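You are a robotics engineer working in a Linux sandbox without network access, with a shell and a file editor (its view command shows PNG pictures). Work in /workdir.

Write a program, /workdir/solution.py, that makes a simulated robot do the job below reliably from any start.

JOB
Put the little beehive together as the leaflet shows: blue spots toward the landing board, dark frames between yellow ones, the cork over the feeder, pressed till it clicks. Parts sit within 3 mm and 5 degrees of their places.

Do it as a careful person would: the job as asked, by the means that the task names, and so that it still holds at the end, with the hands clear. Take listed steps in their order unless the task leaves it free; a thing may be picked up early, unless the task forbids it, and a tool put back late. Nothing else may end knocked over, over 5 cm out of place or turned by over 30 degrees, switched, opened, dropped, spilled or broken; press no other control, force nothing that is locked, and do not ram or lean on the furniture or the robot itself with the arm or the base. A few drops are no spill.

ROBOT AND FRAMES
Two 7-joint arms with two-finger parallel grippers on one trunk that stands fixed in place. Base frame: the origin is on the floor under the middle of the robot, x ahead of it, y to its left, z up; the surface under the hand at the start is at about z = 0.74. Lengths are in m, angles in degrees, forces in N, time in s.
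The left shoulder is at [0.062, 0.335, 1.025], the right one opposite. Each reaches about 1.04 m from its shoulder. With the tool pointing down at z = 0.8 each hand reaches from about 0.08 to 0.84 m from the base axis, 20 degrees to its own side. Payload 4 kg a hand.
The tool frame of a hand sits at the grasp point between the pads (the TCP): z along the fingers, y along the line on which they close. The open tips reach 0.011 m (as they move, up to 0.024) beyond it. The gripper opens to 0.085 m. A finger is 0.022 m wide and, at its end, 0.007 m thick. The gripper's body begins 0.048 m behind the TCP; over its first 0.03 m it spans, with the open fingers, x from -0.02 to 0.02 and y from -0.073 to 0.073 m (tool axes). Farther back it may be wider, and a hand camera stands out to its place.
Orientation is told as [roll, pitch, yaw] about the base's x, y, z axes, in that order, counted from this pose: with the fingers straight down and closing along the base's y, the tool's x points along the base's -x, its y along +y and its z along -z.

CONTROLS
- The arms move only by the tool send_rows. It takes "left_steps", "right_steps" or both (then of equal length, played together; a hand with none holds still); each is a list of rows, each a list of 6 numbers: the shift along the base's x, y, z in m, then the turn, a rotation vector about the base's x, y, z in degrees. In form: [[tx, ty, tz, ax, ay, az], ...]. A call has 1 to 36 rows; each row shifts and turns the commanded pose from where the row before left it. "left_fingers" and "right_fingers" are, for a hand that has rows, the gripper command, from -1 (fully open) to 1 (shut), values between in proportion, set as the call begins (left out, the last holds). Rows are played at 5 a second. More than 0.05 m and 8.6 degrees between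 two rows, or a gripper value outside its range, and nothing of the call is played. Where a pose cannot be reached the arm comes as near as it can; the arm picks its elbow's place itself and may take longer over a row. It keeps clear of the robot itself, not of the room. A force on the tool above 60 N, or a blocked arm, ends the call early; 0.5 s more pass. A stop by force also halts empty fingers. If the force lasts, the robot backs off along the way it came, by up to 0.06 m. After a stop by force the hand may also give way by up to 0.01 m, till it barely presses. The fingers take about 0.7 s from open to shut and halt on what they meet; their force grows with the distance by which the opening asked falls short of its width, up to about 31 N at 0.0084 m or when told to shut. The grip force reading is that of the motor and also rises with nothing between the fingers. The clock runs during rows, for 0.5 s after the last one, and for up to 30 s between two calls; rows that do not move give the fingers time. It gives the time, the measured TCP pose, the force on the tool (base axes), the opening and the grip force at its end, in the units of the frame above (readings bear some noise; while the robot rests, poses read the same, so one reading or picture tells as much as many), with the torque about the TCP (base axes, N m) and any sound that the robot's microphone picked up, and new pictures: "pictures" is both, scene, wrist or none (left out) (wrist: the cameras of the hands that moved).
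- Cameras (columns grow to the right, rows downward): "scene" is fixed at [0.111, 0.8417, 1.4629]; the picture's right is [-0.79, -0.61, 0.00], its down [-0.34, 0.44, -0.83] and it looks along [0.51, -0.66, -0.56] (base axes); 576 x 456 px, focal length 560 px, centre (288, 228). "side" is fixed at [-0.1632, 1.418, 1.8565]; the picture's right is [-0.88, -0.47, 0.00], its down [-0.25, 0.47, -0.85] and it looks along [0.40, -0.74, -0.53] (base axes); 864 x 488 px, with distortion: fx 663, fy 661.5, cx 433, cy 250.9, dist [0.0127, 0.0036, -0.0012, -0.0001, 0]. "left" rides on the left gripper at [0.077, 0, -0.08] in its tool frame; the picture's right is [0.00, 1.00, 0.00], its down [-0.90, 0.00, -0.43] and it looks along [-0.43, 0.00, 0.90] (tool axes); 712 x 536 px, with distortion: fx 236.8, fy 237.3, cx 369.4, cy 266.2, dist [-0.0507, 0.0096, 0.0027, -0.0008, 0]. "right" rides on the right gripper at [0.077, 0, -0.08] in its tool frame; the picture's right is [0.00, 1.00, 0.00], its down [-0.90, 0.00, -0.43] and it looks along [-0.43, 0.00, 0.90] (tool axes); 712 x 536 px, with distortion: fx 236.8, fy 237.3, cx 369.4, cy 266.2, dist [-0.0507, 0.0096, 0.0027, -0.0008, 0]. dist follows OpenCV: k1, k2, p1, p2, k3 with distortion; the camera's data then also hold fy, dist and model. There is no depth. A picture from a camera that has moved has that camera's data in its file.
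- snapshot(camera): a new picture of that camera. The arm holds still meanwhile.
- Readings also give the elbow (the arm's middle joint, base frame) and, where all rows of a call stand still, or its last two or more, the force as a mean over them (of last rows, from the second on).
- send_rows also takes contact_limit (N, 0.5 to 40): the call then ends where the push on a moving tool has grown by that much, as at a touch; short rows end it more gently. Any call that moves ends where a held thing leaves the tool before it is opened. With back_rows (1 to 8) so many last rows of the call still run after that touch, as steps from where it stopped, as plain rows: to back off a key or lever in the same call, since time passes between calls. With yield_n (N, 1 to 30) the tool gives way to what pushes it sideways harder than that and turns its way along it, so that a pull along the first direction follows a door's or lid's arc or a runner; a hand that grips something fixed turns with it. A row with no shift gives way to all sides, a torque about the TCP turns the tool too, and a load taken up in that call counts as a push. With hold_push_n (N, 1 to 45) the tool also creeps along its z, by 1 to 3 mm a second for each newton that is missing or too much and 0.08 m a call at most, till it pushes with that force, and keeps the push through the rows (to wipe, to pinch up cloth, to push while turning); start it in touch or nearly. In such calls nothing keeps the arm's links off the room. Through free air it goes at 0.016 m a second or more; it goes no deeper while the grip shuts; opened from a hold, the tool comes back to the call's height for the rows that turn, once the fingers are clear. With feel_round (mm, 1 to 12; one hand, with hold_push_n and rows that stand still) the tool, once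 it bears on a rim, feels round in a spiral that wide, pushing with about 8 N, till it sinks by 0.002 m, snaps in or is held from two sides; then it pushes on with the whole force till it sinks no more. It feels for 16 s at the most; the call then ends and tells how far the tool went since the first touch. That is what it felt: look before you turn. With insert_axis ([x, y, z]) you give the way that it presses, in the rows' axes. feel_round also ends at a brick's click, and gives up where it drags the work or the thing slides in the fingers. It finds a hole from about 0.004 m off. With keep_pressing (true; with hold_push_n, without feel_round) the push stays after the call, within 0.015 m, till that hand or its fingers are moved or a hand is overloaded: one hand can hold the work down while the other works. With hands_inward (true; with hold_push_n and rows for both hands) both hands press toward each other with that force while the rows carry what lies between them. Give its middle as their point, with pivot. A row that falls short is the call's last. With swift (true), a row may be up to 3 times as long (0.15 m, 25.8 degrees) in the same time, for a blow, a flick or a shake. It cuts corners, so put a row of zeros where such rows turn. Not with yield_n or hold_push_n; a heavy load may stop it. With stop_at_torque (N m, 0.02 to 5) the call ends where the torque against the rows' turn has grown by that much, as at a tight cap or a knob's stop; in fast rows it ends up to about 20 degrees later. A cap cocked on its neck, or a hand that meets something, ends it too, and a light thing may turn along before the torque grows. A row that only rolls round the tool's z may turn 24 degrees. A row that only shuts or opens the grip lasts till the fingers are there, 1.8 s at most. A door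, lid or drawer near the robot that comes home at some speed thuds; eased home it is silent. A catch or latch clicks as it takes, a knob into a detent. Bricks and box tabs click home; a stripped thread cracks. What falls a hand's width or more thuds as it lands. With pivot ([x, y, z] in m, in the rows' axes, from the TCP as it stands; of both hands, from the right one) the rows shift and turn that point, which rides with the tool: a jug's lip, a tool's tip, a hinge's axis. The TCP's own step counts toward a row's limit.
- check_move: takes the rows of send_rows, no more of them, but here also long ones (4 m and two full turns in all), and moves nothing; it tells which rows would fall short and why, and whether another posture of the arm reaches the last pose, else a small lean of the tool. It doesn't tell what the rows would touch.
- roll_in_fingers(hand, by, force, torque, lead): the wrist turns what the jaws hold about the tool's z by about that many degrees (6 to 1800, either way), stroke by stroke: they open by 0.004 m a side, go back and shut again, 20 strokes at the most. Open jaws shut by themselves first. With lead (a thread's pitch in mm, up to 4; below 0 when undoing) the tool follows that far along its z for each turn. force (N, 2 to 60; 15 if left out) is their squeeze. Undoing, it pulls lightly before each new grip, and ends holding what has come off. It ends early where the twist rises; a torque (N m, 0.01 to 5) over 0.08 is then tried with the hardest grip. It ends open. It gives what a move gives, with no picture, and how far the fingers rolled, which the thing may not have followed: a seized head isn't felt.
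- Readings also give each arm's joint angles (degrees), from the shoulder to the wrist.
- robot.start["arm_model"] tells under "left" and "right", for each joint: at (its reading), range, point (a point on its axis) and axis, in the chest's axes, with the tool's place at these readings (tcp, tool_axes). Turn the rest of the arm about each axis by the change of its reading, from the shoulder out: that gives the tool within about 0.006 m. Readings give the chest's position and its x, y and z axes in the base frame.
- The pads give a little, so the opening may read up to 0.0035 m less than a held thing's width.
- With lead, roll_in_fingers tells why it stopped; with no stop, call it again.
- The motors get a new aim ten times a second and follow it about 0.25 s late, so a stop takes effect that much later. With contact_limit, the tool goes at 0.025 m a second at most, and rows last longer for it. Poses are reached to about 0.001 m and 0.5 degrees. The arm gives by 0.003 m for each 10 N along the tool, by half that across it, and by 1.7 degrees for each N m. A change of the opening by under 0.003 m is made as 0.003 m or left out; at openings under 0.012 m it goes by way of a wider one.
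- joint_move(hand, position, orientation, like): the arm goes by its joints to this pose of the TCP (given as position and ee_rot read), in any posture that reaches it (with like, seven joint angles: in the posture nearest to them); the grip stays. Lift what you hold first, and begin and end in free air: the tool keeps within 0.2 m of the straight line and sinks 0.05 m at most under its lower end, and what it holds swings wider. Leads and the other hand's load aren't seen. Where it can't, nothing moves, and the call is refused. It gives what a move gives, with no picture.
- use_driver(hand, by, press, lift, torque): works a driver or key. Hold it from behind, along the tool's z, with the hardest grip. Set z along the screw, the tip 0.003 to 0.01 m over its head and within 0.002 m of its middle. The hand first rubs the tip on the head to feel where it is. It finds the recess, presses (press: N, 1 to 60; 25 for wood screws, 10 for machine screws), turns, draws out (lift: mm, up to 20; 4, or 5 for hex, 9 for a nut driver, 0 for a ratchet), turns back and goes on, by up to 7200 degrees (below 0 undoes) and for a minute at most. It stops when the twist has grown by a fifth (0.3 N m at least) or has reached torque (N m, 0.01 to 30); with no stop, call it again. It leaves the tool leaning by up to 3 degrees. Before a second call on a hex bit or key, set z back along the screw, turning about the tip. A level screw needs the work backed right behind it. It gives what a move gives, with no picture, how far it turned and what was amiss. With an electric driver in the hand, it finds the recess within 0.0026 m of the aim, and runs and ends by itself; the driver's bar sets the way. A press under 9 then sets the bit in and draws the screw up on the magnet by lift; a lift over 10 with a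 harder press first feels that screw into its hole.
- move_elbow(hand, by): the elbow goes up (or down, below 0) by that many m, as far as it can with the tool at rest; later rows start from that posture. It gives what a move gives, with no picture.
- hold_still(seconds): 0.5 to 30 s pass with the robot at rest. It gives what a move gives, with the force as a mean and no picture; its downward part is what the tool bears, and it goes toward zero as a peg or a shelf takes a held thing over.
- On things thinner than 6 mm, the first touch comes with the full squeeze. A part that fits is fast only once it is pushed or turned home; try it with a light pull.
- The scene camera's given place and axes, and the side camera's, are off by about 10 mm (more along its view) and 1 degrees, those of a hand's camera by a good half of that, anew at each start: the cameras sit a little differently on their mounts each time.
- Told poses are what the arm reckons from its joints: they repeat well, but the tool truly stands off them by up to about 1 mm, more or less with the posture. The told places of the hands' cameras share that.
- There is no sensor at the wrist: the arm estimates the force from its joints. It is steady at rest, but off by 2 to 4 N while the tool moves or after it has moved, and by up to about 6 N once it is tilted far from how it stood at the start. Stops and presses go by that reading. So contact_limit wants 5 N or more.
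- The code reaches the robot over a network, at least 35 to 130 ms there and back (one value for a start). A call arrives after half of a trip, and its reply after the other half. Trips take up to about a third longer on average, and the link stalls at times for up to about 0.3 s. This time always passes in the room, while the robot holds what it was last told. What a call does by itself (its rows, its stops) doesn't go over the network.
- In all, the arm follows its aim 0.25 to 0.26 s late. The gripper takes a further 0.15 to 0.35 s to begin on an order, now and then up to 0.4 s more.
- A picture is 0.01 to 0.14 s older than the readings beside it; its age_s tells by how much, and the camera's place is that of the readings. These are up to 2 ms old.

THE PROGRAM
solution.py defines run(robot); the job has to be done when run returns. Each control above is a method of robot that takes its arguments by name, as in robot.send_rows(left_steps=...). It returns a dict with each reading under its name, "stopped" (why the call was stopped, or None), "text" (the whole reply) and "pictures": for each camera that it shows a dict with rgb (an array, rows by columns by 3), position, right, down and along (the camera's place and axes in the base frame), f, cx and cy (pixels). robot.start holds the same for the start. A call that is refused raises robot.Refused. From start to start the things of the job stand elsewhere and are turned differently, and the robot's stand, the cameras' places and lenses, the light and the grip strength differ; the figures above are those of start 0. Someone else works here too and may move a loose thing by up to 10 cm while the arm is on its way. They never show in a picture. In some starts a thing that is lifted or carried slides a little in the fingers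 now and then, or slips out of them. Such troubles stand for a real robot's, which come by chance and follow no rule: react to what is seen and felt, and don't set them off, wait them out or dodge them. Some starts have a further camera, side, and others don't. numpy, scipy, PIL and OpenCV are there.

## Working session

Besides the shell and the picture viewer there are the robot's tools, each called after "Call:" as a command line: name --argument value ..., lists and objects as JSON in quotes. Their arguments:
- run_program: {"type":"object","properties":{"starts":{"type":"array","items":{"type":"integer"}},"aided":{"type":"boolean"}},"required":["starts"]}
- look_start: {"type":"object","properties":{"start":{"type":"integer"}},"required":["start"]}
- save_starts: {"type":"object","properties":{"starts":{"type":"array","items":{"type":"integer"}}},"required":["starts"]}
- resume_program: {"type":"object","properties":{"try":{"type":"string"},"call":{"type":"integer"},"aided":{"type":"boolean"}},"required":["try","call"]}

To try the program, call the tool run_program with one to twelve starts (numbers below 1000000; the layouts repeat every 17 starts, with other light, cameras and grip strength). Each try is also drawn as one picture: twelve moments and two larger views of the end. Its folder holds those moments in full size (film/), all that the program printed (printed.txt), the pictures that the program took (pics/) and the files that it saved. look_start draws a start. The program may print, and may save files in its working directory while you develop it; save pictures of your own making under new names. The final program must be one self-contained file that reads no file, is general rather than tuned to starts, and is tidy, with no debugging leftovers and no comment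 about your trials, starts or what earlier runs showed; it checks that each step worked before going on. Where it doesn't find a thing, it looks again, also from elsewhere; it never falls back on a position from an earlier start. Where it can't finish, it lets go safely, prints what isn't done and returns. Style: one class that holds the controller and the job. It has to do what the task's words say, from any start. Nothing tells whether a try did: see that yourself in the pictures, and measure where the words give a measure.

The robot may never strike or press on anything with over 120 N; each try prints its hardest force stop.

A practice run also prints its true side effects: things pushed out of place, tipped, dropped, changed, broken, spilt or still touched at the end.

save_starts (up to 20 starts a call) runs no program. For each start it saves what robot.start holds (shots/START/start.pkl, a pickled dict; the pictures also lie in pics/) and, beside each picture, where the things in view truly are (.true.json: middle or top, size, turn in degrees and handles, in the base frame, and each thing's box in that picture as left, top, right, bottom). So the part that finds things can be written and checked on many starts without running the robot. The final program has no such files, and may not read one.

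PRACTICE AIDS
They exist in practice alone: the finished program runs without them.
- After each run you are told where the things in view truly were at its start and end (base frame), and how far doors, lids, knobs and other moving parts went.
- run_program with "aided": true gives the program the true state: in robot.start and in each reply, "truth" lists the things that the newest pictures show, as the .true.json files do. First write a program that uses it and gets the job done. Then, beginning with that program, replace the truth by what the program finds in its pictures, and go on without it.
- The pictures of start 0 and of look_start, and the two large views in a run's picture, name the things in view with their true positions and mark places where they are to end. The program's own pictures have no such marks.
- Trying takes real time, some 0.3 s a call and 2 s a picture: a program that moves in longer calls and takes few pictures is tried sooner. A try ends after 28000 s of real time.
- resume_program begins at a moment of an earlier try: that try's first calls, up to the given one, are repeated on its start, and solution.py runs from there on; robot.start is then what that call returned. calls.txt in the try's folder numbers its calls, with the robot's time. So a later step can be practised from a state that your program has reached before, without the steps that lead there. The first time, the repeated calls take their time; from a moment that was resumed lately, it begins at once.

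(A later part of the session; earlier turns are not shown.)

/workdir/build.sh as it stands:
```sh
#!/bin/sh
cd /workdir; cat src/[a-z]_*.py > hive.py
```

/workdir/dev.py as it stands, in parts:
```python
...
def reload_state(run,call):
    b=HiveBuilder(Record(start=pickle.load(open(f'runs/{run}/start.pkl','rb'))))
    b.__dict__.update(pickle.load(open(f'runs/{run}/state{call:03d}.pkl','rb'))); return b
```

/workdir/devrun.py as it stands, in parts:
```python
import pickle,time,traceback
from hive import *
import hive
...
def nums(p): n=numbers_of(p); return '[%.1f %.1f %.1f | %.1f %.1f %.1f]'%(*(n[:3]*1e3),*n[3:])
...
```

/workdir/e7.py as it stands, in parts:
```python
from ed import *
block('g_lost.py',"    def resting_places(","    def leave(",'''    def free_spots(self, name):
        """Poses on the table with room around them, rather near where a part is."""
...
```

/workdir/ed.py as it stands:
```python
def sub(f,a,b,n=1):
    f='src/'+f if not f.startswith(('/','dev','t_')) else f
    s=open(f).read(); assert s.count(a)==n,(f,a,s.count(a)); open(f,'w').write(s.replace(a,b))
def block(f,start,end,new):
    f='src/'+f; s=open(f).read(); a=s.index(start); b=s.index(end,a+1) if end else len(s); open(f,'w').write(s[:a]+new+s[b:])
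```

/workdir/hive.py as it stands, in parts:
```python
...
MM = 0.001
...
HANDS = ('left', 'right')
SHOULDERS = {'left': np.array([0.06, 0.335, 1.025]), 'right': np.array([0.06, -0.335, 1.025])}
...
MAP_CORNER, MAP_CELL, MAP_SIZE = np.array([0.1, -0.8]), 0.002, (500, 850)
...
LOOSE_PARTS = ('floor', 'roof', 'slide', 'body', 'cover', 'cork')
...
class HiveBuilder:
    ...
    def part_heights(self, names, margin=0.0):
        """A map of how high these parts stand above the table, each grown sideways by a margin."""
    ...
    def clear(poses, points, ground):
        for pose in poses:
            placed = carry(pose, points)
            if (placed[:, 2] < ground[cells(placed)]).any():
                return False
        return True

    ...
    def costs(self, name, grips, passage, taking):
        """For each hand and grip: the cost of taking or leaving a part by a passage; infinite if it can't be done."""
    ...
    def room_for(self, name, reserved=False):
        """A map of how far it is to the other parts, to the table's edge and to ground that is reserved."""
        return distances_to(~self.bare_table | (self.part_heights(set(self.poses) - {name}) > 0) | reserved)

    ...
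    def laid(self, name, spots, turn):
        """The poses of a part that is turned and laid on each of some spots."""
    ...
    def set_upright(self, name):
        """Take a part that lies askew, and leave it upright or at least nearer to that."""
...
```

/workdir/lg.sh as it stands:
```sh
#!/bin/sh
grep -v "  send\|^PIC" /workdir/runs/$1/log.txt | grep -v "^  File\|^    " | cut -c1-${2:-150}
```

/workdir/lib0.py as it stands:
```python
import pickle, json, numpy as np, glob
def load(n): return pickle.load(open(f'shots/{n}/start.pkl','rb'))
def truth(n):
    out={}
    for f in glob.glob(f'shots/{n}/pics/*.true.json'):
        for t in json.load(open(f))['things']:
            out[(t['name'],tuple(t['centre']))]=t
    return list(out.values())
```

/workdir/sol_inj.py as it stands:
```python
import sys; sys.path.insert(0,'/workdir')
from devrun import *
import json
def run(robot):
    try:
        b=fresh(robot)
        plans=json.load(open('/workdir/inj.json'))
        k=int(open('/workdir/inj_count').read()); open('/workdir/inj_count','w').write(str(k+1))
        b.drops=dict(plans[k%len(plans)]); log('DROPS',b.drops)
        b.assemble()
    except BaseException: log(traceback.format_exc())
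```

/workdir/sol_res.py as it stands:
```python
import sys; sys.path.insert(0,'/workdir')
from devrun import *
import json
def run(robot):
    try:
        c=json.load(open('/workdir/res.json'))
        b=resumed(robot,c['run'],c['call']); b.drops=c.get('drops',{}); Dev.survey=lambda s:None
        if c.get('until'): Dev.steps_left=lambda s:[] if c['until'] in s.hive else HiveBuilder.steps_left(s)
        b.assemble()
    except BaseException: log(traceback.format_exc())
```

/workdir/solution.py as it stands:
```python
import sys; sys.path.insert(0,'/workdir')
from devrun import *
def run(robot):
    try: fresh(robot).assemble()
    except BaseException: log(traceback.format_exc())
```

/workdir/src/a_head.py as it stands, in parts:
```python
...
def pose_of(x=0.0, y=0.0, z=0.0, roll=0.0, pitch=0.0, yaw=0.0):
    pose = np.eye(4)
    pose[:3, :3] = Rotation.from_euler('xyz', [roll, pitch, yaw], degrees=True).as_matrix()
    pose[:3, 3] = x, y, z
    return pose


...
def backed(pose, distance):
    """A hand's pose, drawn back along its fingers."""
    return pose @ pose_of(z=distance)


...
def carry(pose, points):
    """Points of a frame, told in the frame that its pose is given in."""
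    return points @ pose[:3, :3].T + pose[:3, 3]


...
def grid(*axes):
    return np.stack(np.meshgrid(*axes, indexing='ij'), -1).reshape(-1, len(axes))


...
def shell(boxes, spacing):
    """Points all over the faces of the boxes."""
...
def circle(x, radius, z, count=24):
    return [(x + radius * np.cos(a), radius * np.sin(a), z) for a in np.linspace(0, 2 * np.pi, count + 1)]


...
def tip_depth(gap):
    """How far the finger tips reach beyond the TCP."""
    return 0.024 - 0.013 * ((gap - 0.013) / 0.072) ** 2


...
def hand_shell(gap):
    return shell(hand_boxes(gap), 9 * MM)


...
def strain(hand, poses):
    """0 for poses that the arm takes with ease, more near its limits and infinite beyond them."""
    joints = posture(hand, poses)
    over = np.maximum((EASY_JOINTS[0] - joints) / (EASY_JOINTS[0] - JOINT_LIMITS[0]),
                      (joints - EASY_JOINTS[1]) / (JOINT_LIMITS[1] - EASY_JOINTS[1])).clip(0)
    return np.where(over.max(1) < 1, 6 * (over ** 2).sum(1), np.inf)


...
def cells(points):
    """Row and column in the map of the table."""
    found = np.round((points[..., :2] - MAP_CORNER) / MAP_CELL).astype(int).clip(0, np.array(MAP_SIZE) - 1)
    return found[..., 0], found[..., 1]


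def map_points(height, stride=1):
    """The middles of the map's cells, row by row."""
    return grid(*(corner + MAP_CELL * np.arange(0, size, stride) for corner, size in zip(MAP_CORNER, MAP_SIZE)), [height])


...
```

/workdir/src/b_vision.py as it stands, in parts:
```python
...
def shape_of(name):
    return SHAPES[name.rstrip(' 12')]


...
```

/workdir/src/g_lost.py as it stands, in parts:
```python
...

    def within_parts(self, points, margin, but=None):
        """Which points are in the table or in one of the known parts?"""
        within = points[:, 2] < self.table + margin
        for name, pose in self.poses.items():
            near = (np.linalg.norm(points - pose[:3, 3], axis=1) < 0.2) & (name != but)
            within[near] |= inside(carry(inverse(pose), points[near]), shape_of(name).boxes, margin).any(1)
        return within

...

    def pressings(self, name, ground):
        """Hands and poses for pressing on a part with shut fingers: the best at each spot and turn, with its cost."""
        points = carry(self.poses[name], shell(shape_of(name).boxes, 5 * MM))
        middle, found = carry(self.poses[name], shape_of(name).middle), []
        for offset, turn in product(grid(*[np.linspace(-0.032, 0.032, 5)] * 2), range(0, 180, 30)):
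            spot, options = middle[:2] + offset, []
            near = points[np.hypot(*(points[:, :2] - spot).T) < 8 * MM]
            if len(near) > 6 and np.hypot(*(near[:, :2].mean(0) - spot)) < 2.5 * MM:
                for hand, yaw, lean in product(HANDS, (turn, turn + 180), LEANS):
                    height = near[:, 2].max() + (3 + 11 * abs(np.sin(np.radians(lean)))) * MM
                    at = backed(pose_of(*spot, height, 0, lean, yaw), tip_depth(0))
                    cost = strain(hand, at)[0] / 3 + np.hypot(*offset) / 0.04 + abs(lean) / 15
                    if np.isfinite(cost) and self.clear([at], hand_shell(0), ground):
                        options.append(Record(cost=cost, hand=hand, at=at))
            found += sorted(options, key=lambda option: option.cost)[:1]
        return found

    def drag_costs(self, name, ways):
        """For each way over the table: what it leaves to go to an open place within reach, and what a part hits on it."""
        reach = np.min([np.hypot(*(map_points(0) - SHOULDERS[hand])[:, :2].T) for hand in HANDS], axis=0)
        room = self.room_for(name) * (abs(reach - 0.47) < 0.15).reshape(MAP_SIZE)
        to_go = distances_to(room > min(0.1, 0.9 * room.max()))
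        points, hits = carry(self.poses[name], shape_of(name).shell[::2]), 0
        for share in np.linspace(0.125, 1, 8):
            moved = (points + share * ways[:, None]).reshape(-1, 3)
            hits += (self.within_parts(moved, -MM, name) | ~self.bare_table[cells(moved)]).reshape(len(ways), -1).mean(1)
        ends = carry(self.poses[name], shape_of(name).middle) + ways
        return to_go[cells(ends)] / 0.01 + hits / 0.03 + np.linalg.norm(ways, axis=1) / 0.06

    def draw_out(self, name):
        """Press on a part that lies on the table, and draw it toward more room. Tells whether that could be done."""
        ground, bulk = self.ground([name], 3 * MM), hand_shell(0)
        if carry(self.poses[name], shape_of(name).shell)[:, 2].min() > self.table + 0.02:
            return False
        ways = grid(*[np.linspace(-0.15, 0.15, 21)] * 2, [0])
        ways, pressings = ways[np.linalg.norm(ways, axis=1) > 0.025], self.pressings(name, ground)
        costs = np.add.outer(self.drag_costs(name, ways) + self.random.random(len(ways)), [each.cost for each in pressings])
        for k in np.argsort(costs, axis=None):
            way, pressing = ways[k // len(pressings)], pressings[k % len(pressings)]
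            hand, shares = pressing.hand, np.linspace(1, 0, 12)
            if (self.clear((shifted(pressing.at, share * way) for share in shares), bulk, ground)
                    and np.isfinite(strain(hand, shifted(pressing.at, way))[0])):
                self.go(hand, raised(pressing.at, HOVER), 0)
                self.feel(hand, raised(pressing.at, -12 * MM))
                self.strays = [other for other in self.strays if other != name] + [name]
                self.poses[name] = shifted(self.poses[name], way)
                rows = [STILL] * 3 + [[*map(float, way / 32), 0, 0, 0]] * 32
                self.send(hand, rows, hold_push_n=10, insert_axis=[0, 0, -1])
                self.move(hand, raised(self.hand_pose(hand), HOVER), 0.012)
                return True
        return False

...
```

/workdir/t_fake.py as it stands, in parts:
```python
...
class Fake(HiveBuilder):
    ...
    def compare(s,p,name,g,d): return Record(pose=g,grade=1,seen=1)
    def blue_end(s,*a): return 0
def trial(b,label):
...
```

```bash
cd /workdir; sed -i 's/    def blue_end(s,\*a): return 0/    def blue_end(s,*a): return 0\n    def edge_offsets(s,*a): return None/' t_fake.py; cat > t_drag.py <<'E'
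from t_fake import *
from dev import reload_state
def go(f,name,tag):
    f.rumours={}; f.strays=[name]
    for i in range(7):
        t=time.time(); P=f.poses[name]
        try: f.set_upright(name)
        except Trouble as e: print(tag,e); break
        print(tag,name,nums(P),'->',nums(f.poses[name]),f.events,'w %.0f'%(getattr(f,'w',0)*1e3),'%.0fs'%(time.time()-t),flush=True)
        if not f.strays: break
if __name__=='__main__':
  for run,call,name in (('028_start49',317,'brood frame 2'),('028_start49',376,'brood frame 2'),('025_start43',210,'excluder')):
    b=reload_state(run,call); print(nums(b.poses['rack'])); go(Fake(b),name,run)
  b=reload_state('028_start48',77); f=Fake(b)
  for yaw in (0,50,100):
    f.poses['feeder']=f.laid('feeder',[pose_of(.881,-.121,f.table,yaw=yaw)],pose_of(pitch=90))[0]; f.events=[]; go(f,'feeder','far')
E
python t_drag.py 2>&1 | cut -c1-230
```

```text
[369.8 -218.4 739.8 | 0.0 0.0 90.0]
028_start49 brood frame 2 [370.0 -180.4 750.1 | -80.7 89.5 93.4] -> [370.0 -150.4 750.1 | -80.7 89.5 93.4] [] w 0 2s
028_start49 brood frame 2 [370.0 -150.4 750.1 | -80.7 89.5 93.4] -> [340.0 -150.4 750.1 | -80.7 89.5 93.4] [] w 0 2s
028_start49 brood frame 2 [340.0 -150.4 750.1 | -80.7 89.5 93.4] -> [370.0 -150.4 750.1 | -80.7 89.5 93.4] [] w 0 2s
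028_start49 brood frame 2 [370.0 -150.4 750.1 | -80.7 89.5 93.4] -> [340.0 -150.4 750.1 | -80.7 89.5 93.4] [] w 0 2s
028_start49 brood frame 2 [340.0 -150.4 750.1 | -80.7 89.5 93.4] -> [370.0 -150.4 750.1 | -80.7 89.5 93.4] [] w 0 2s
028_start49 brood frame 2 [370.0 -150.4 750.1 | -80.7 89.5 93.4] -> [340.0 -150.4 750.1 | -80.7 89.5 93.4] [] w 0 2s
028_start49 brood frame 2 [340.0 -150.4 750.1 | -80.7 89.5 93.4] -> [370.0 -150.4 750.1 | -80.7 89.5 93.4] [] w 0 2s
[369.8 -218.4 739.8 | 0.0 0.0 90.0]
028_start49 brood frame 2 [350.7 -201.5 749.1 | -17.3 88.8 156.2] -> [365.7 -141.5 749.1 | -17.3 88.8 156.2] [] w 0 2s
028_start49 brood frame 2 [365.7 -141.5 749.1 | -17.3 88.8 156.2] -> [335.7 -141.5 749.1 | -17.3 88.8 156.2] [] w 0 2s
028_start49 brood frame 2 [335.7 -141.5 749.1 | -17.3 88.8 156.2] -> [365.7 -141.5 749.1 | -17.3 88.8 156.2] [] w 0 2s
028_start49 brood frame 2 [365.7 -141.5 749.1 | -17.3 88.8 156.2] -> [335.7 -141.5 749.1 | -17.3 88.8 156.2] [] w 0 2s
028_start49 brood frame 2 [335.7 -141.5 749.1 | -17.3 88.8 156.2] -> [365.7 -141.5 749.1 | -17.3 88.8 156.2] [] w 0 2s
028_start49 brood frame 2 [365.7 -141.5 749.1 | -17.3 88.8 156.2] -> [335.7 -141.5 749.1 | -17.3 88.8 156.2] [] w 0 2s
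028_start49 brood frame 2 [335.7 -141.5 749.1 | -17.3 88.8 156.2] -> [365.7 -141.5 749.1 | -17.3 88.8 156.2] [] w 0 2s
/workdir/t_drag.py:9: UserWarning: Gimbal lock detected. Setting third angle to zero since it is not possible to uniquely determine all angles.
  print(tag,name,nums(P),'->',nums(f.poses[name]),f.events,'w %.0f'%(getattr(f,'w',0)*1e3),'%.0fs'%(time.time()-t),flush=True)
[369.2 -69.7 739.6 | 0.0 0.0 90.0]
025_start43 excluder [532.3 112.3 744.1 | -0.7 88.0 46.3] -> [411.0 240.9 744.6 | 60.0 90.0 0.0] ['ex:r90'] w 8 6s
025_start43 excluder [411.0 240.9 744.6 | 60.0 90.0 0.0] -> [369.8 -91.7 815.6 | 0.0 0.0 -89.9] ['ex:r90', 'ex:r45'] w 32 1s
far feeder [859.0 -121.0 755.7 | -180.0 90.0 0.0] -> [760.0 -340.0 805.7 | 0.0 0.0 -75.0] ['fe:r59'] w 32 1s
far feeder [895.1 -104.1 755.7 | -50.0 90.0 0.0] -> [764.4 -275.6 796.7 | 90.0 0.0 -45.0] ['fe:r90'] w 75 8s
far feeder [764.4 -275.6 796.7 | 90.0 0.0 -45.0] -> [740.0 -340.0 805.7 | 0.0 0.0 15.0] ['fe:r90', 'fe:r59'] w 32 2s
far feeder [884.8 -142.7 755.7 | 80.0 90.0 0.0] -> [764.4 -355.6 755.7 | 135.0 90.0 0.0] ['fe:r90'] w 75 8s
far feeder [764.4 -355.6 755.7 | 135.0 90.0 0.0] -> [720.0 -320.0 805.7 | 0.0 0.0 -75.0] ['fe:r90', 'fe:r59'] w 32 1s
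```

```bash
cd /workdir; python - <<'E'
from ed import *
block('g_lost.py','    def pressings(self','    def draw_out','''    def pressings(self, name, ground):
        """Hands and poses for pressing on a part with shut fingers, at several spots and slants, with their costs."""
        points = carry(self.poses[name], shell(shape_of(name).boxes, 5 * MM))
        middle, found = carry(self.poses[name], shape_of(name).middle), []
        slants = [*product((0,), range(0, 180, 30)), *product((20, 40), range(0, 360, 45))]
        for offset, (lean, yaw) in product(grid(*[np.linspace(-0.032, 0.032, 5)] * 2), slants):
            spot = middle[:2] + offset
            near = points[np.hypot(*(points[:, :2] - spot).T) < 8 * MM]
            if len(near) > 6 and np.hypot(*(near[:, :2].mean(0) - spot)) < 2.5 * MM:
                height = near[:, 2].max() + (3 + 11 * np.sin(np.radians(lean))) * MM
                at = backed(pose_of(*spot, height, 0, lean, yaw), tip_depth(0))
                options = [Record(cost=strain(hand, pose)[0] / 3 + np.hypot(*offset) / 0.04 + lean / 15, hand=hand, at=pose)
                           for pose in (at, at @ pose_of(yaw=180)) if self.clear([pose], hand_shell(0), ground)
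                           for hand in HANDS]
                found += sorted(options, key=lambda option: option.cost)[:1]
        return [option for option in found if np.isfinite(option.cost)]

    def way_to_room(self, name):
        """A map of how far it is, round what stands on the table, to an open place well within reach."""
        points = map_points(self.table + 0.025)
        reach = np.min([np.hypot(*(points - SHOULDERS[hand])[:, :2].T) for hand in HANDS], axis=0).reshape(MAP_SIZE)
        room = self.room_for(name) * (abs(reach - 0.47) < 0.15)
        tolls = np.where(self.within_parts(points, 0.02, name).reshape(MAP_SIZE) | ~self.bare_table, 8, 1) * MAP_CELL
        to_go = np.where(room > min(0.09, 0.9 * room.max()), 0.0, 2.0)
        for _ in range(300):
            to_go = np.minimum(to_go, cv2.erode(to_go, cv2.getStructuringElement(cv2.MORPH_CROSS, (3, 3))) + tolls)
        return to_go

    def drag_costs(self, name, ways):
        """The cost of each way over the table: what the part hits on it, and what is left to go."""
        points, hits = carry(self.poses[name], shape_of(name).shell[::2]), 0
        for share in np.linspace(0.125, 1, 8):
            moved = (points + share * ways[:, None]).reshape(-1, 3)
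            hits += (self.within_parts(moved, -MM, name) | ~self.bare_table[cells(moved)]).reshape(len(ways), -1).mean(1)
        ends = carry(self.poses[name], shape_of(name).middle) + ways
        return self.way_to_room(name)[cells(ends)] / 0.01 + hits / 0.03 + np.linalg.norm(ways, axis=1) / 0.06

''')
sub('g_lost.py',"np.linalg.norm(ways, axis=1) > 0.025]","np.linalg.norm(ways, axis=1) > 0.01]")
E
./build.sh; sed -i "s/for yaw in (0,50,100)/for yaw in ()/" t_drag.py; python t_drag.py 2>&1 | cut -c1-230
```

```text
[369.8 -218.4 739.8 | 0.0 0.0 90.0]
028_start49 brood frame 2 [370.0 -180.4 750.1 | -80.7 89.5 93.4] -> [400.0 -300.4 750.1 | -80.7 89.5 93.4] [] w 0 2s
028_start49 brood frame 2 [400.0 -300.4 750.1 | -80.7 89.5 93.4] -> [415.0 -450.4 750.1 | -80.7 89.5 93.4] [] w 0 1s
/workdir/t_drag.py:9: UserWarning: Gimbal lock detected. Setting third angle to zero since it is not possible to uniquely determine all angles.
  print(tag,name,nums(P),'->',nums(f.poses[name]),f.events,'w %.0f'%(getattr(f,'w',0)*1e3),'%.0fs'%(time.time()-t),flush=True)
028_start49 brood frame 2 [415.0 -450.4 750.1 | -80.7 89.5 93.4] -> [686.0 -457.8 749.8 | -75.0 90.0 0.0] ['br:r90'] w 77 8s
028_start49 brood frame 2 [686.0 -457.8 749.8 | -75.0 90.0 0.0] -> [740.0 -500.0 807.8 | 0.0 0.0 -75.0] ['br:r90', 'br:r45'] w 32 1s
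[369.8 -218.4 739.8 | 0.0 0.0 90.0]
028_start49 brood frame 2 [350.7 -201.5 749.1 | -17.3 88.8 156.2] -> [395.7 -306.5 749.1 | -17.3 88.8 156.2] [] w 0 2s
028_start49 brood frame 2 [395.7 -306.5 749.1 | -17.3 88.8 156.2] -> [410.7 -456.5 749.1 | -17.3 88.8 156.2] [] w 0 1s
028_start49 brood frame 2 [410.7 -456.5 749.1 | -17.3 88.8 156.2] -> [614.0 -477.8 749.8 | -105.0 90.0 0.0] ['br:r90'] w 77 8s
028_start49 brood frame 2 [614.0 -477.8 749.8 | -105.0 90.0 0.0] -> [640.0 -480.0 807.8 | 0.0 0.0 -90.0] ['br:r90', 'br:r59'] w 32 1s
[369.2 -69.7 739.6 | 0.0 0.0 90.0]
025_start43 excluder [532.3 112.3 744.1 | -0.7 88.0 46.3] -> [411.0 240.9 744.6 | 60.0 90.0 0.0] ['ex:r90'] w 8 6s
025_start43 excluder [411.0 240.9 744.6 | 60.0 90.0 0.0] -> [369.8 -91.7 815.6 | 0.0 0.0 -89.9] ['ex:r90', 'ex:r45'] w 32 1s
```

```bash
cd /workdir; python - <<'E'
from ed import *
sub('g_lost.py',"~self.bare_table, 8, 1) * MAP_CELL","~self.bare_table, 4, 1) * MAP_CELL")
sub('g_lost.py',"hits / 0.03 +","hits / 0.007 +")
E
./build.sh; python t_drag.py 2>&1 | cut -c1-230
```

```text
[369.8 -218.4 739.8 | 0.0 0.0 90.0]
028_start49 brood frame 2 [370.0 -180.4 750.1 | -80.7 89.5 93.4] -> [415.0 -285.4 750.1 | -80.7 89.5 93.4] [] w 0 2s
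028_start49 brood frame 2 [415.0 -285.4 750.1 | -80.7 89.5 93.4] -> [430.0 -285.4 750.1 | -80.7 89.5 93.4] [] w 0 1s
028_start49 brood frame 2 [430.0 -285.4 750.1 | -80.7 89.5 93.4] -> [430.0 -300.4 750.1 | -80.7 89.5 93.4] [] w 0 1s
028_start49 brood frame 2 [430.0 -300.4 750.1 | -80.7 89.5 93.4] -> [430.0 -285.4 750.1 | -80.7 89.5 93.4] [] w 0 1s
028_start49 brood frame 2 [430.0 -285.4 750.1 | -80.7 89.5 93.4] -> [430.0 -300.4 750.1 | -80.7 89.5 93.4] [] w 0 1s
028_start49 brood frame 2 [430.0 -300.4 750.1 | -80.7 89.5 93.4] -> [430.0 -285.4 750.1 | -80.7 89.5 93.4] [] w 0 1s
028_start49 brood frame 2 [430.0 -285.4 750.1 | -80.7 89.5 93.4] -> [430.0 -300.4 750.1 | -80.7 89.5 93.4] [] w 0 1s
[369.8 -218.4 739.8 | 0.0 0.0 90.0]
028_start49 brood frame 2 [350.7 -201.5 749.1 | -17.3 88.8 156.2] -> [395.7 -291.5 749.1 | -17.3 88.8 156.2] [] w 0 2s
028_start49 brood frame 2 [395.7 -291.5 749.1 | -17.3 88.8 156.2] -> [425.7 -291.5 749.1 | -17.3 88.8 156.2] [] w 0 1s
028_start49 brood frame 2 [425.7 -291.5 749.1 | -17.3 88.8 156.2] -> [470.7 -411.5 749.1 | -17.3 88.8 156.2] [] w 0 1s
/workdir/t_drag.py:9: UserWarning: Gimbal lock detected. Setting third angle to zero since it is not possible to uniquely determine all angles.
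  print(tag,name,nums(P),'->',nums(f.poses[name]),f.events,'w %.0f'%(getattr(f,'w',0)*1e3),'%.0fs'%(time.time()-t),flush=True)
028_start49 brood frame 2 [470.7 -411.5 749.1 | -17.3 88.8 156.2] -> [668.5 -419.9 749.8 | 120.0 90.0 0.0] ['br:r90'] w 77 9s
028_start49 brood frame 2 [668.5 -419.9 749.8 | 120.0 90.0 0.0] -> [720.0 -480.0 807.8 | 0.0 0.0 -90.0] ['br:r90', 'br:r59'] w 32 1s
[369.2 -69.7 739.6 | 0.0 0.0 90.0]
025_start43 excluder [532.3 112.3 744.1 | -0.7 88.0 46.3] -> [411.0 240.9 744.6 | 60.0 90.0 0.0] ['ex:r90'] w 8 6s
025_start43 excluder [411.0 240.9 744.6 | 60.0 90.0 0.0] -> [369.8 -91.7 815.6 | 0.0 0.0 -89.9] ['ex:r90', 'ex:r45'] w 32 1s
```

```bash
cd /workdir; python - <<'E'
from ed import *
block('g_lost.py','    def pressings(self','    def way_to_room','''    def pressings(self, name, ground):
        """Hands and poses for pressing on a part with shut fingers, at several spots and slants, with their costs."""
        heights, found = self.part_heights([name]), []
        middle, tip = carry(self.poses[name], shape_of(name).middle), np.array(circle(0, 6 * MM, 0, 8))
        slants = [*product((0,), range(0, 180, 30)), *product((20, 40), range(0, 360, 45))]
        for offset, (lean, yaw) in product(grid(*[np.linspace(-0.036, 0.036, 7)] * 2, [0]), slants):
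            under = heights[cells(middle + offset + tip)]
            if under.min() > 0:
                height = self.table + under.max() + (3 + 11 * np.sin(np.radians(lean))) * MM
                at = backed(pose_of(*(middle + offset)[:2], height, 0, lean, yaw), tip_depth(0))
                cost = np.linalg.norm(offset) / 0.04 + lean / 15
                options = [Record(cost=cost + strain(hand, pose)[0] / 3, hand=hand, at=pose)
                           for pose in (at, at @ pose_of(yaw=180)) if self.clear([pose], hand_shell(0), ground)
                           for hand in HANDS]
                found += sorted(options, key=lambda option: option.cost)[:1]
        return [option for option in found if np.isfinite(option.cost)]

''')
E
./build.sh; python t_drag.py 2>&1 | cut -c1-230; python - <<'E'
from dev import *
from devrun import nums
b=reload_state('028_start49',317); print({k:nums(v) for k,v in b.poses.items() if k in ('cork','cover','body','roof')})
E
```

```text
[369.8 -218.4 739.8 | 0.0 0.0 90.0]
028_start49 brood frame 2 [370.0 -180.4 750.1 | -80.7 89.5 93.4] -> [400.0 -285.4 750.1 | -80.7 89.5 93.4] [] w 0 2s
028_start49 brood frame 2 [400.0 -285.4 750.1 | -80.7 89.5 93.4] -> [430.0 -285.4 750.1 | -80.7 89.5 93.4] [] w 0 1s
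028_start49 brood frame 2 [430.0 -285.4 750.1 | -80.7 89.5 93.4] -> [430.0 -300.4 750.1 | -80.7 89.5 93.4] [] w 0 1s
028_start49 brood frame 2 [430.0 -300.4 750.1 | -80.7 89.5 93.4] -> [430.0 -285.4 750.1 | -80.7 89.5 93.4] [] w 0 1s
028_start49 brood frame 2 [430.0 -285.4 750.1 | -80.7 89.5 93.4] -> [430.0 -300.4 750.1 | -80.7 89.5 93.4] [] w 0 1s
028_start49 brood frame 2 [430.0 -300.4 750.1 | -80.7 89.5 93.4] -> [430.0 -285.4 750.1 | -80.7 89.5 93.4] [] w 0 1s
028_start49 brood frame 2 [430.0 -285.4 750.1 | -80.7 89.5 93.4] -> [430.0 -300.4 750.1 | -80.7 89.5 93.4] [] w 0 1s
[369.8 -218.4 739.8 | 0.0 0.0 90.0]
028_start49 brood frame 2 [350.7 -201.5 749.1 | -17.3 88.8 156.2] -> [395.7 -291.5 749.1 | -17.3 88.8 156.2] [] w 0 2s
028_start49 brood frame 2 [395.7 -291.5 749.1 | -17.3 88.8 156.2] -> [425.7 -291.5 749.1 | -17.3 88.8 156.2] [] w 0 1s
028_start49 brood frame 2 [425.7 -291.5 749.1 | -17.3 88.8 156.2] -> [470.7 -411.5 749.1 | -17.3 88.8 156.2] [] w 0 1s
/workdir/t_drag.py:9: UserWarning: Gimbal lock detected. Setting third angle to zero since it is not possible to uniquely determine all angles.
  print(tag,name,nums(P),'->',nums(f.poses[name]),f.events,'w %.0f'%(getattr(f,'w',0)*1e3),'%.0fs'%(time.time()-t),flush=True)
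028_start49 brood frame 2 [470.7 -411.5 749.1 | -17.3 88.8 156.2] -> [668.5 -419.9 749.8 | 120.0 90.0 0.0] ['br:r90'] w 77 7s
028_start49 brood frame 2 [668.5 -419.9 749.8 | 120.0 90.0 0.0] -> [720.0 -480.0 807.8 | 0.0 0.0 -90.0] ['br:r90', 'br:r59'] w 32 1s
[369.2 -69.7 739.6 | 0.0 0.0 90.0]
025_start43 excluder [532.3 112.3 744.1 | -0.7 88.0 46.3] -> [411.0 240.9 744.6 | 60.0 90.0 0.0] ['ex:r90'] w 8 4s
025_start43 excluder [411.0 240.9 744.6 | 60.0 90.0 0.0] -> [369.8 -91.7 815.6 | 0.0 0.0 -89.9] ['ex:r90', 'ex:r45'] w 32 0s
{'roof': '[603.8 358.2 739.8 | 0.0 0.0 88.0]', 'body': '[615.3 28.2 766.8 | 0.0 0.0 -89.3]', 'cover': '[614.1 -237.8 739.8 | 0.0 0.0 2.5]', 'cork': '[534.2 -407.3 739.8 | 0.0 0.0 10.0]'}
```

```bash
cd /workdir; python - <<'E'
from ed import *
sub('g_lost.py','''    def within_parts(self, points, margin, but=None):
        """Which points are in the table or in one of the known parts?"""
        within = points[:, 2] < self.table + margin
        for name, pose in self.poses.items():
            near = (np.linalg.norm(points - pose[:3, 3], axis=1) < 0.2) & (name != but)
''','''    def within_parts(self, points, margin, without=()):
        """Which points are in the table or in one of the known parts?"""
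        within = points[:, 2] < self.table + margin
        for name, pose in self.poses.items():
            near = (np.linalg.norm(points - pose[:3, 3], axis=1) < 0.2) & (name not in without)
''')
sub('g_lost.py',"self.within_parts(points, 0.02, name)","self.within_parts(points, 0.02, [name])")
block('g_lost.py','    def drag_costs','    def draw_out','''    def drag_costs(self, name, ways):
        """The cost of each way over the table: what the part hits or shoves on it, and what is left to go."""
        points, hits = carry(self.poses[name], shape_of(name).shell[::2]), 0
        loose = {name, *LOOSE_PARTS} - set(self.hive)
        for share in np.linspace(0.125, 1, 8):
            moved = (points + share * ways[:, None]).reshape(-1, 3)
            blocked = self.within_parts(moved, -MM, loose) | ~self.bare_table[cells(moved)]
            hits += (blocked + 0.05 * self.within_parts(moved, -MM, [name])).reshape(len(ways), -1).mean(1)
        ends = carry(self.poses[name], shape_of(name).middle) + ways
        return self.way_to_room(name)[cells(ends)] / 0.01 + hits / 0.007 + np.linalg.norm(ways, axis=1) / 0.06

''')
E
./build.sh; python t_drag.py 2>&1 | cut -c1-230
```

```text
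[369.8 -218.4 739.8 | 0.0 0.0 90.0]
028_start49 brood frame 2 [370.0 -180.4 750.1 | -80.7 89.5 93.4] -> [400.0 -285.4 750.1 | -80.7 89.5 93.4] [] w 0 2s
028_start49 brood frame 2 [400.0 -285.4 750.1 | -80.7 89.5 93.4] -> [550.0 -390.4 750.1 | -80.7 89.5 93.4] [] w 0 1s
/workdir/t_drag.py:9: UserWarning: Gimbal lock detected. Setting third angle to zero since it is not possible to uniquely determine all angles.
  print(tag,name,nums(P),'->',nums(f.poses[name]),f.events,'w %.0f'%(getattr(f,'w',0)*1e3),'%.0fs'%(time.time()-t),flush=True)
028_start49 brood frame 2 [550.0 -390.4 750.1 | -80.7 89.5 93.4] -> [683.7 -496.3 749.8 | 135.0 90.0 0.0] ['br:r90'] w 77 8s
028_start49 brood frame 2 [683.7 -496.3 749.8 | 135.0 90.0 0.0] -> [700.0 -480.0 807.8 | 0.0 0.0 -90.0] ['br:r90', 'br:r59'] w 32 1s
[369.8 -218.4 739.8 | 0.0 0.0 90.0]
028_start49 brood frame 2 [350.7 -201.5 749.1 | -17.3 88.8 156.2] -> [395.7 -291.5 749.1 | -17.3 88.8 156.2] [] w 0 3s
028_start49 brood frame 2 [395.7 -291.5 749.1 | -17.3 88.8 156.2] -> [545.7 -411.5 749.1 | -17.3 88.8 156.2] [] w 0 2s
028_start49 brood frame 2 [545.7 -411.5 749.1 | -17.3 88.8 156.2] -> [703.7 -456.3 749.8 | 135.0 90.0 0.0] ['br:r90'] w 77 8s
028_start49 brood frame 2 [703.7 -456.3 749.8 | 135.0 90.0 0.0] -> [680.0 -380.0 807.8 | 0.0 0.0 -90.0] ['br:r90', 'br:r59'] w 32 1s
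[369.2 -69.7 739.6 | 0.0 0.0 90.0]
025_start43 excluder [532.3 112.3 744.1 | -0.7 88.0 46.3] -> [411.0 240.9 744.6 | 60.0 90.0 0.0] ['ex:r90'] w 8 7s
025_start43 excluder [411.0 240.9 744.6 | 60.0 90.0 0.0] -> [369.8 -91.7 815.6 | 0.0 0.0 -89.9] ['ex:r90', 'ex:r45'] w 32 1s
```

```bash
cd /workdir; sed -i 's/blocked + 0.05 \*/blocked + 0.12 */' src/g_lost.py; ./build.sh; echo '{"run":"028_start49","call":317,"until":"brood frame 2"}' > res.json; cp sol_res.py solution.py
```

```text
(no output)
```

Call:
resume_program --try "028_start49" --call 317 --aided true

```text
start 49: the program ran to its end; ended at 1323 s after 262 calls; force stops 0; side effects: none; picture: runs/031_start49/film.png
truly, at the start (base frame, m): hive floor middle [0.606, 0.024, 0.756], turned -70.0 degrees; floor slide middle [0.361, 0.068, 0.752], turned -19.0 degrees; hive body middle [0.416, 0.317, 0.791], turned -79.0 degrees; honey frame middle [0.37, -0.117, 0.793], turned -90.0 degrees; brood frame middle [0.37, -0.202, 0.793], turned -90.0 degrees; brood frame middle [0.37, -0.327, 0.793], turned -90.0 degrees; honey frame middle [0.37, -0.285, 0.793], turned -90.0 degrees; queen excluder middle [0.37, -0.243, 0.794], turned -90.0 degrees; hive feeder middle [0.37, -0.159, 0.794], turned -90.0 degrees; inner cover middle [0.614, -0.238, 0.755], turned 2.0 degrees; hive roof middle [0.604, 0.358, 0.778], turned -92.0 degrees; feed cork middle [0.534, -0.408, 0.752], turned -82.0 degrees
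truly, at the end (base frame, m): hive floor middle [0.616, 0.046, 0.756], turned -89.0 degrees; floor slide middle [0.592, 0.027, 0.757], turned -89.0 degrees; hive body middle [0.616, 0.028, 0.818], turned -89.0 degrees; honey frame middle [0.616, 0.007, 0.818], turned -89.0 degrees; brood frame middle [0.615, 0.071, 0.818], turned -89.0 degrees; brood frame middle [0.615, 0.038, 0.818], turned 91.0 degrees; honey frame middle [0.615, 0.102, 0.818], turned -89.0 degrees; queen excluder middle [0.617, -0.018, 0.819], turned 91.0 degrees; hive feeder middle [0.617, -0.044, 0.819], turned -89.0 degrees; inner cover middle [0.655, -0.233, 0.755], turned 20.0 degrees; hive roof middle [0.604, 0.358, 0.778], turned -92.0 degrees; feed cork middle [0.553, -0.465, 0.752], turned -146.0 degrees
/workdir/devrun.py:57: UserWarning: Gimbal lock detected. Setting third angle to zero since it is not possible to uniquely determine all angles.
  def put_down(s,place): log('== put_down',nums(place)); super().put_down(place)
```

```bash
cd /workdir; ./lg.sh 031_start49 | cut -c1-170
```

```text
=== SETTLE ['brood frame 2']  (call 317)
  RING first 101 [ 0.3929 -0.1828  0.8158] 1.0408135644614376 0.055 8
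  RING first 109 [ 0.3924 -0.1828  0.7495] 0.9100726057211187 0.06 4
  FOUND brood frame 2 met 0.79 s 0.43 [369.4 -180.2 749.6 | 173.2 89.4 -12.5] tilt 91 true tilt 90 err [ 0.3  0.5 -0.1]
=== UPRIGHT brood frame 2  (call 341)
== draw_out brood frame 2 True [399.4 -285.2 749.6 | 173.2 89.4 -12.5]
  RING first 113 [ 0.4223 -0.2875  0.8158] 1.0408135644614376 0.055 8
  RING first 121 [ 0.4208 -0.2824  0.7492] 0.9102479833459647 0.06 4
  FOUND brood frame 2 met 0.74 s 0.42 [398.0 -279.7 749.1 | 16.4 -89.1 -22.0] tilt 89 true tilt 90 err [-0.1  0.1 -1.3]
=== UPRIGHT brood frame 2  (call 372)
== draw_out brood frame 2 True [548.0 -384.7 749.1 | -16.4 89.1 158.0]
  RING first 125 [ 0.5709 -0.3869  0.8158] 1.0408135644614376 0.055 8
  RING first 133 [ 0.4202 -0.2863  0.7511] 0.9131023239352906 0.06 4
  FOUND brood frame 2 met 0.73 s 0.36 [396.8 -284.2 751.0 | -56.0 -88.0 51.0] tilt 89 true tilt 90 err [-0.3  0.7 -0.5]
=== UPRIGHT brood frame 2  (call 402)
== draw_out brood frame 2 True [546.8 -374.2 751.0 | 56.0 88.0 -129.0]
  RING first 137 [ 0.5697 -0.3763  0.8158] 1.0408135644614376 0.055 8
  RING first 145 [ 0.4167 -0.285   0.7503] 0.91234382379416 0.06 4
  FOUND brood frame 2 met 0.73 s 0.36 [394.0 -282.8 750.7 | -53.7 -88.5 48.8] tilt 89 true tilt 90 err [-0.1  0.2 -0.7]
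=== UPRIGHT brood frame 2  (call 430)
== draw_out brood frame 2 True [544.0 -387.8 750.7 | 53.7 88.5 -131.2]
  RING first 149 [ 0.5669 -0.3898  0.8158] 1.0408135644614376 0.055 8
  RING first 157 [ 0.444  -0.296   0.8158] 1.0408135644614376 0.055 8
  RING first 165 [ 0.4273 -0.2961  0.7508] 0.9131892349258991 0.06 4
  FOUND brood frame 2 met 0.74 s 0.42 [404.1 -294.7 751.6 | -45.0 -87.4 43.2] tilt 88 true tilt 90 err [ 0.1  0.6 -1.2]
=== UPRIGHT brood frame 2  (call 476)
== draw_out brood frame 2 True [554.1 -399.7 751.6 | 45.0 87.4 -136.8]
  RING first 169 [ 0.5771 -0.4004  0.7631] 1.019813566905228 0.055 8
  RING first 177 [ 0.5577 -0.3996  0.7491] 0.9099153017477312 0.06 4
  FOUND brood frame 2 met 0.72 s 0.45 [534.6 -400.8 749.9 | -20.2 -88.7 22.9] tilt 89 true tilt 90 err [-0.5 -0.7 -0.6]
=== UPRIGHT brood frame 2  (call 505)
== lift brood frame 2 right cost 1.0 w 77 [-6.5 -30.1 -29.7 | -90.0 0.0 90.0] lean 1
== put_down [674.0 -477.8 749.8 | -105.0 90.0 0.0]
  look rack False g 0.00 s 0.00 chg [0.0 0.0 0.0 | 0.0 0.0 -0.0] 
  held brood frame 2 chg [0.0 -0.0 0.0 | -0.0 0.0 -0.0] err [2.1 -22.5 -51.8 | 180.0 89.9 95.9]
  RING first 183 [ 0.68   -0.5     0.7631] 1.019813566905228 0.055 8
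  RING first 191 [ 0.6806 -0.5011  0.7487] 0.9088244454843301 0.06 4
  FOUND brood frame 2 met 0.69 s 0.45 [673.9 -479.3 749.5 | 10.8 -89.3 -85.7] tilt 89 true tilt 90 err [-1.1 -0.5 -0.8]
=== UPRIGHT brood frame 2  (call 542)
== lift brood frame 2 right cost 2.5 w 32 [-16.3 0.0 30.7 | 0.0 -60.0 0.0] lean 29
== put_down [700.0 -500.0 807.8 | 0.0 0.0 -90.0]
  look rack False g 0.00 s 0.00 chg [0.0 0.0 0.0 | 0.0 0.0 -0.0] 
  held brood frame 2 chg [-0.0 0.0 0.0 | 0.0 0.0 0.0] err [1.5 -0.1 -0.2 | 0.1 -0.1 0.1]
=== INSTALL brood frame 2  (call 555)
  look brood frame 2 True g 0.85 s 0.94 chg [-1.4 -0.4 0.0 | 0.0 0.0 0.3] err [0.6 -1.4 -0.2 | 0.0 0.0 0.3]
== lift brood frame 2 right cost 0.4 w 8 [-0.0 -5.8 35.9 | 0.0 14.0 -90.0] lean 14
  look body True g 0.95 s 0.62 chg [1.8 0.0 0.0 | 0.0 0.0 -0.0] err [-0.3 -0.6 -0.2 | 0.0 0.0 -0.3]
  held brood frame 2 chg [0.0 0.0 0.0 | 0.0 0.0 -0.0] err [-0.1 -0.3 -0.2 | 0.2 0.0 0.0]
  LOWER high -0.3
  CHECK brood frame 2 g 0.86 s 0.93 off 0.9 0.1 allowed 3 err [-0.2 -0.8 -0.0 | 0.0 -0.1 -0.1]
  CHECK feeder g 0.66 s 0.92 off 1.7 1.3 allowed 4 err [0.9 1.4 1.2 | 0.7 -1.0 -0.7]
  CHECK excluder g 0.90 s 0.88 off 2.2 0.5 allowed 4 err [0.3 -0.5 -1.2 | -0.4 0.2 -0.2]
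  CHECK honey frame 1 g 0.73 s 0.91 off 0.4 0.9 allowed 4 err [0.0 0.7 0.2 | -0.8 -0.4 -0.4]
  CHECK honey frame 2 g 0.92 s 0.94 off 0.4 0.6 allowed 4 err [-0.7 0.5 -0.3 | -0.4 0.4 -0.4]
  CHECK brood frame 1 g 0.76 s 0.92 off 0.9 0.3 allowed 4 err [-0.5 1.2 0.0 | -0.2 -0.1 -0.4]
```

```bash
cd /workdir; sed -i 's/blocked + 0.12 \*/blocked + 0.03 */; s/hits \/ 0.007/hits \/ 0.0018/' src/g_lost.py; ./build.sh; sed -i "s/,('025_start43',210,'excluder')/,('031_start49',372,'brood frame 2'),('031_start49',402,'brood frame 2')/" t_drag.py; python t_drag.py 2>&1 | grep -v "Warn\|print" | cut -c1-200; echo '{"run":"028_start48","call":77,"until":"feeder"}' > res.json
```

```text
[369.8 -218.4 739.8 | 0.0 0.0 90.0]
028_start49 brood frame 2 [370.0 -180.4 750.1 | -80.7 89.5 93.4] -> [400.0 -285.4 750.1 | -80.7 89.5 93.4] [] w 0 2s
028_start49 brood frame 2 [400.0 -285.4 750.1 | -80.7 89.5 93.4] -> [550.0 -390.4 750.1 | -80.7 89.5 93.4] [] w 0 2s
028_start49 brood frame 2 [550.0 -390.4 750.1 | -80.7 89.5 93.4] -> [683.7 -496.3 749.8 | 135.0 90.0 0.0] ['br:r90'] w 77 8s
028_start49 brood frame 2 [683.7 -496.3 749.8 | 135.0 90.0 0.0] -> [700.0 -480.0 807.8 | 0.0 0.0 -90.0] ['br:r90', 'br:r59'] w 32 1s
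[369.8 -218.4 739.8 | 0.0 0.0 90.0]
028_start49 brood frame 2 [350.7 -201.5 749.1 | -17.3 88.8 156.2] -> [395.7 -291.5 749.1 | -17.3 88.8 156.2] [] w 0 3s
028_start49 brood frame 2 [395.7 -291.5 749.1 | -17.3 88.8 156.2] -> [425.7 -291.5 749.1 | -17.3 88.8 156.2] [] w 0 2s
028_start49 brood frame 2 [425.7 -291.5 749.1 | -17.3 88.8 156.2] -> [575.7 -426.5 749.1 | -17.3 88.8 156.2] [] w 0 2s
028_start49 brood frame 2 [575.7 -426.5 749.1 | -17.3 88.8 156.2] -> [708.5 -420.1 749.8 | -120.0 90.0 0.0] ['br:r90'] w 77 8s
028_start49 brood frame 2 [708.5 -420.1 749.8 | -120.0 90.0 0.0] -> [700.0 -380.0 807.8 | 0.0 0.0 -90.0] ['br:r90', 'br:r59'] w 32 1s
[369.8 -218.4 739.8 | 0.0 0.0 90.0]
031_start49 brood frame 2 [398.0 -279.7 749.1 | -16.4 89.1 158.0] -> [533.0 -354.7 749.1 | -16.4 89.1 158.0] [] w 0 2s
031_start49 brood frame 2 [533.0 -354.7 749.1 | -16.4 89.1 158.0] -> [638.0 -414.7 749.1 | -16.4 89.1 158.0] [] w 0 2s
031_start49 brood frame 2 [638.0 -414.7 749.1 | -16.4 89.1 158.0] -> [723.7 -456.3 749.8 | 135.0 90.0 0.0] ['br:r90'] w 77 9s
031_start49 brood frame 2 [723.7 -456.3 749.8 | 135.0 90.0 0.0] -> [700.0 -400.0 807.8 | 0.0 0.0 -75.0] ['br:r90', 'br:r59'] w 32 1s
[369.8 -218.4 739.8 | 0.0 0.0 90.0]
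031_start49 brood frame 2 [396.8 -284.2 751.0 | 56.0 88.0 -129.0] -> [546.8 -329.2 751.0 | 56.0 88.0 -129.0] [] w 0 2s
031_start49 brood frame 2 [546.8 -329.2 751.0 | 56.0 88.0 -129.0] -> [606.8 -479.2 751.0 | 56.0 88.0 -129.0] [] w 0 2s
031_start49 brood frame 2 [606.8 -479.2 751.0 | 56.0 88.0 -129.0] -> [668.5 -440.1 749.8 | -120.0 90.0 0.0] ['br:r90'] w 77 8s
031_start49 brood frame 2 [668.5 -440.1 749.8 | -120.0 90.0 0.0] -> [660.0 -460.0 807.8 | 0.0 0.0 -90.0] ['br:r90', 'br:r59'] w 32 1s
```

Call:
resume_program --try "028_start48" --call 77 --aided true

```text
start 48: the program ran to its end; ended at 525 s after 141 calls; force stops 0; side effects: none; picture: runs/032_start48/film.png
truly, at the start (base frame, m): hive floor middle [0.633, 0.16, 0.756], turned -93.0 degrees; floor slide middle [0.454, 0.143, 0.752], turned -93.0 degrees; hive body middle [0.437, 0.366, 0.791], turned 95.0 degrees; honey frame middle [0.42, -0.017, 0.793], turned -90.0 degrees; brood frame middle [0.42, -0.102, 0.793], turned -90.0 degrees; brood frame middle [0.42, -0.227, 0.793], turned -90.0 degrees; honey frame middle [0.42, -0.185, 0.793], turned -90.0 degrees; queen excluder middle [0.42, -0.143, 0.794], turned -90.0 degrees; hive feeder middle [0.42, -0.059, 0.794], turned -90.0 degrees; inner cover middle [0.647, -0.113, 0.755], turned -69.0 degrees; hive roof middle [0.653, 0.462, 0.778], turned -68.0 degrees; feed cork middle [0.511, -0.26, 0.752], turned 174.0 degrees
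truly, at the end (base frame, m): hive floor middle [0.635, 0.16, 0.756], turned -93.0 degrees; floor slide middle [0.61, 0.144, 0.757], turned -93.0 degrees; hive body middle [0.634, 0.141, 0.818], turned -93.0 degrees; honey frame middle [0.42, -0.017, 0.793], turned -90.0 degrees; brood frame middle [0.42, -0.102, 0.793], turned -90.0 degrees; brood frame middle [0.42, -0.227, 0.793], turned -90.0 degrees; honey frame middle [0.42, -0.185, 0.793], turned -90.0 degrees; queen excluder middle [0.42, -0.143, 0.794], turned -90.0 degrees; hive feeder middle [0.63, 0.068, 0.819], turned -93.0 degrees; inner cover middle [0.647, -0.113, 0.755], turned -69.0 degrees; hive roof middle [0.653, 0.462, 0.778], turned -68.0 degrees; feed cork middle [0.511, -0.26, 0.752], turned 174.0 degrees
/workdir/devrun.py:57: UserWarning: Gimbal lock detected. Setting third angle to zero since it is not possible to uniquely determine all angles.
  def put_down(s,place): log('== put_down',nums(place)); super().put_down(place)
```

```bash
cd /workdir; ./lg.sh 032_start48 | cut -c1-170
```

```text
=== SETTLE ['feeder']  (call 77)
  RING first 26 [ 0.514  -0.001   0.8697] 1.0947262879522934 0.055 8
  RING first 34 [ 0.412  -0.072   0.8377] 1.0627262901576653 0.055 8
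  RING first 42 [0.652  0.016  0.8697] 1.0947262879522934 0.055 8
  RING first 50 [ 0.884  -0.12    0.7397] 1.019726292720665 0.055 8
  RING first 58 [ 0.8819 -0.1206  0.7551] 0.9215685833890738 0.06 4
  FOUND feeder met 0.60 s 0.53 [876.8 -142.0 754.8 | 153.1 -89.1 -75.9] tilt 91 true tilt 90 err [ 0.6  0.4 -0.9]
=== UPRIGHT feeder  (call 150)
== lift feeder right cost 1.1 w 75 [10.4 34.6 -28.8 | 90.0 0.0 120.0] lean 30
== put_down [769.0 -339.1 755.7 | 60.0 -90.0 0.0]
  look rack False g 0.00 s 0.00 chg [0.0 0.0 0.0 | 0.0 0.0 -0.0] 
  held feeder chg [0.0 0.0 -0.0 | 0.0 0.0 0.0] err [-18.7 10.0 -49.3 | -0.1 -89.8 -26.9]
  RING first 64 [ 0.78   -0.32    0.7537] 1.019726292720665 0.055 8
  RING first 72 [ 0.7801 -0.3193  0.7541] 0.9205778646044084 0.06 4
  FOUND feeder met 0.64 s 0.53 [769.2 -338.0 754.7 | -150.7 -89.7 -149.1] tilt 90 true tilt 90 err [ 0.1  0.1 -1.3]
=== UPRIGHT feeder  (call 186)
== lift feeder right cost 2.3 w 32 [10.5 0.0 33.0 | 0.0 45.0 0.0] lean 45
== put_down [780.0 -340.0 805.7 | 0.0 0.0 120.0]
  look rack False g 0.00 s 0.00 chg [0.0 0.0 0.0 | 0.0 0.0 -0.0] 
  held feeder chg [0.0 0.0 0.0 | 0.0 0.0 0.0] err [-2.6 -0.4 0.2 | 0.0 -0.1 -0.0]
=== INSTALL feeder  (call 198)
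  look feeder True g 0.72 s 0.84 chg [1.9 0.7 0.0 | 0.0 0.0 -0.4] err [-0.0 -0.5 -0.3 | 0.0 0.0 -0.4]
== lift feeder right cost 0.4 w 8 [0.0 5.8 35.9 | 0.0 14.0 90.0] lean 14
  look body True g 0.78 s 0.58 chg [0.7 -0.1 0.0 | 0.0 0.0 0.0] err [0.3 -0.6 -0.3 | 0.0 0.0 -0.0]
  held feeder chg [-0.0 0.0 -0.0 | 0.0 0.0 -0.0] err [0.0 1.2 -0.9 | -0.0 0.2 0.1]
  LOWER high 0.1
  CHECK feeder g 0.65 s 0.95 off 0.7 1.0 allowed 3 err [1.1 -0.1 -0.0 | 0.2 -1.0 0.0]
```

```bash
cd /workdir; cat > inj.json <<'E'
[{"cork":0.5,"cover":0.5,"roof":0.4},
 {"honey frame 2":0.95,"excluder":0.15,"slide":0.5},
 {"brood frame 2":0.08,"feeder":0.9,"body":0.5},
 {"brood frame 1":0.85,"cork":0.95,"cover":0.9}]
E
echo 0 > inj_count; cp sol_inj.py solution.py; sed -i 's/^from hive import \*$/from hive import *\nimport warnings; warnings.filterwarnings("ignore",message="Gimbal")/' devrun.py
```

```text
(no output)
```

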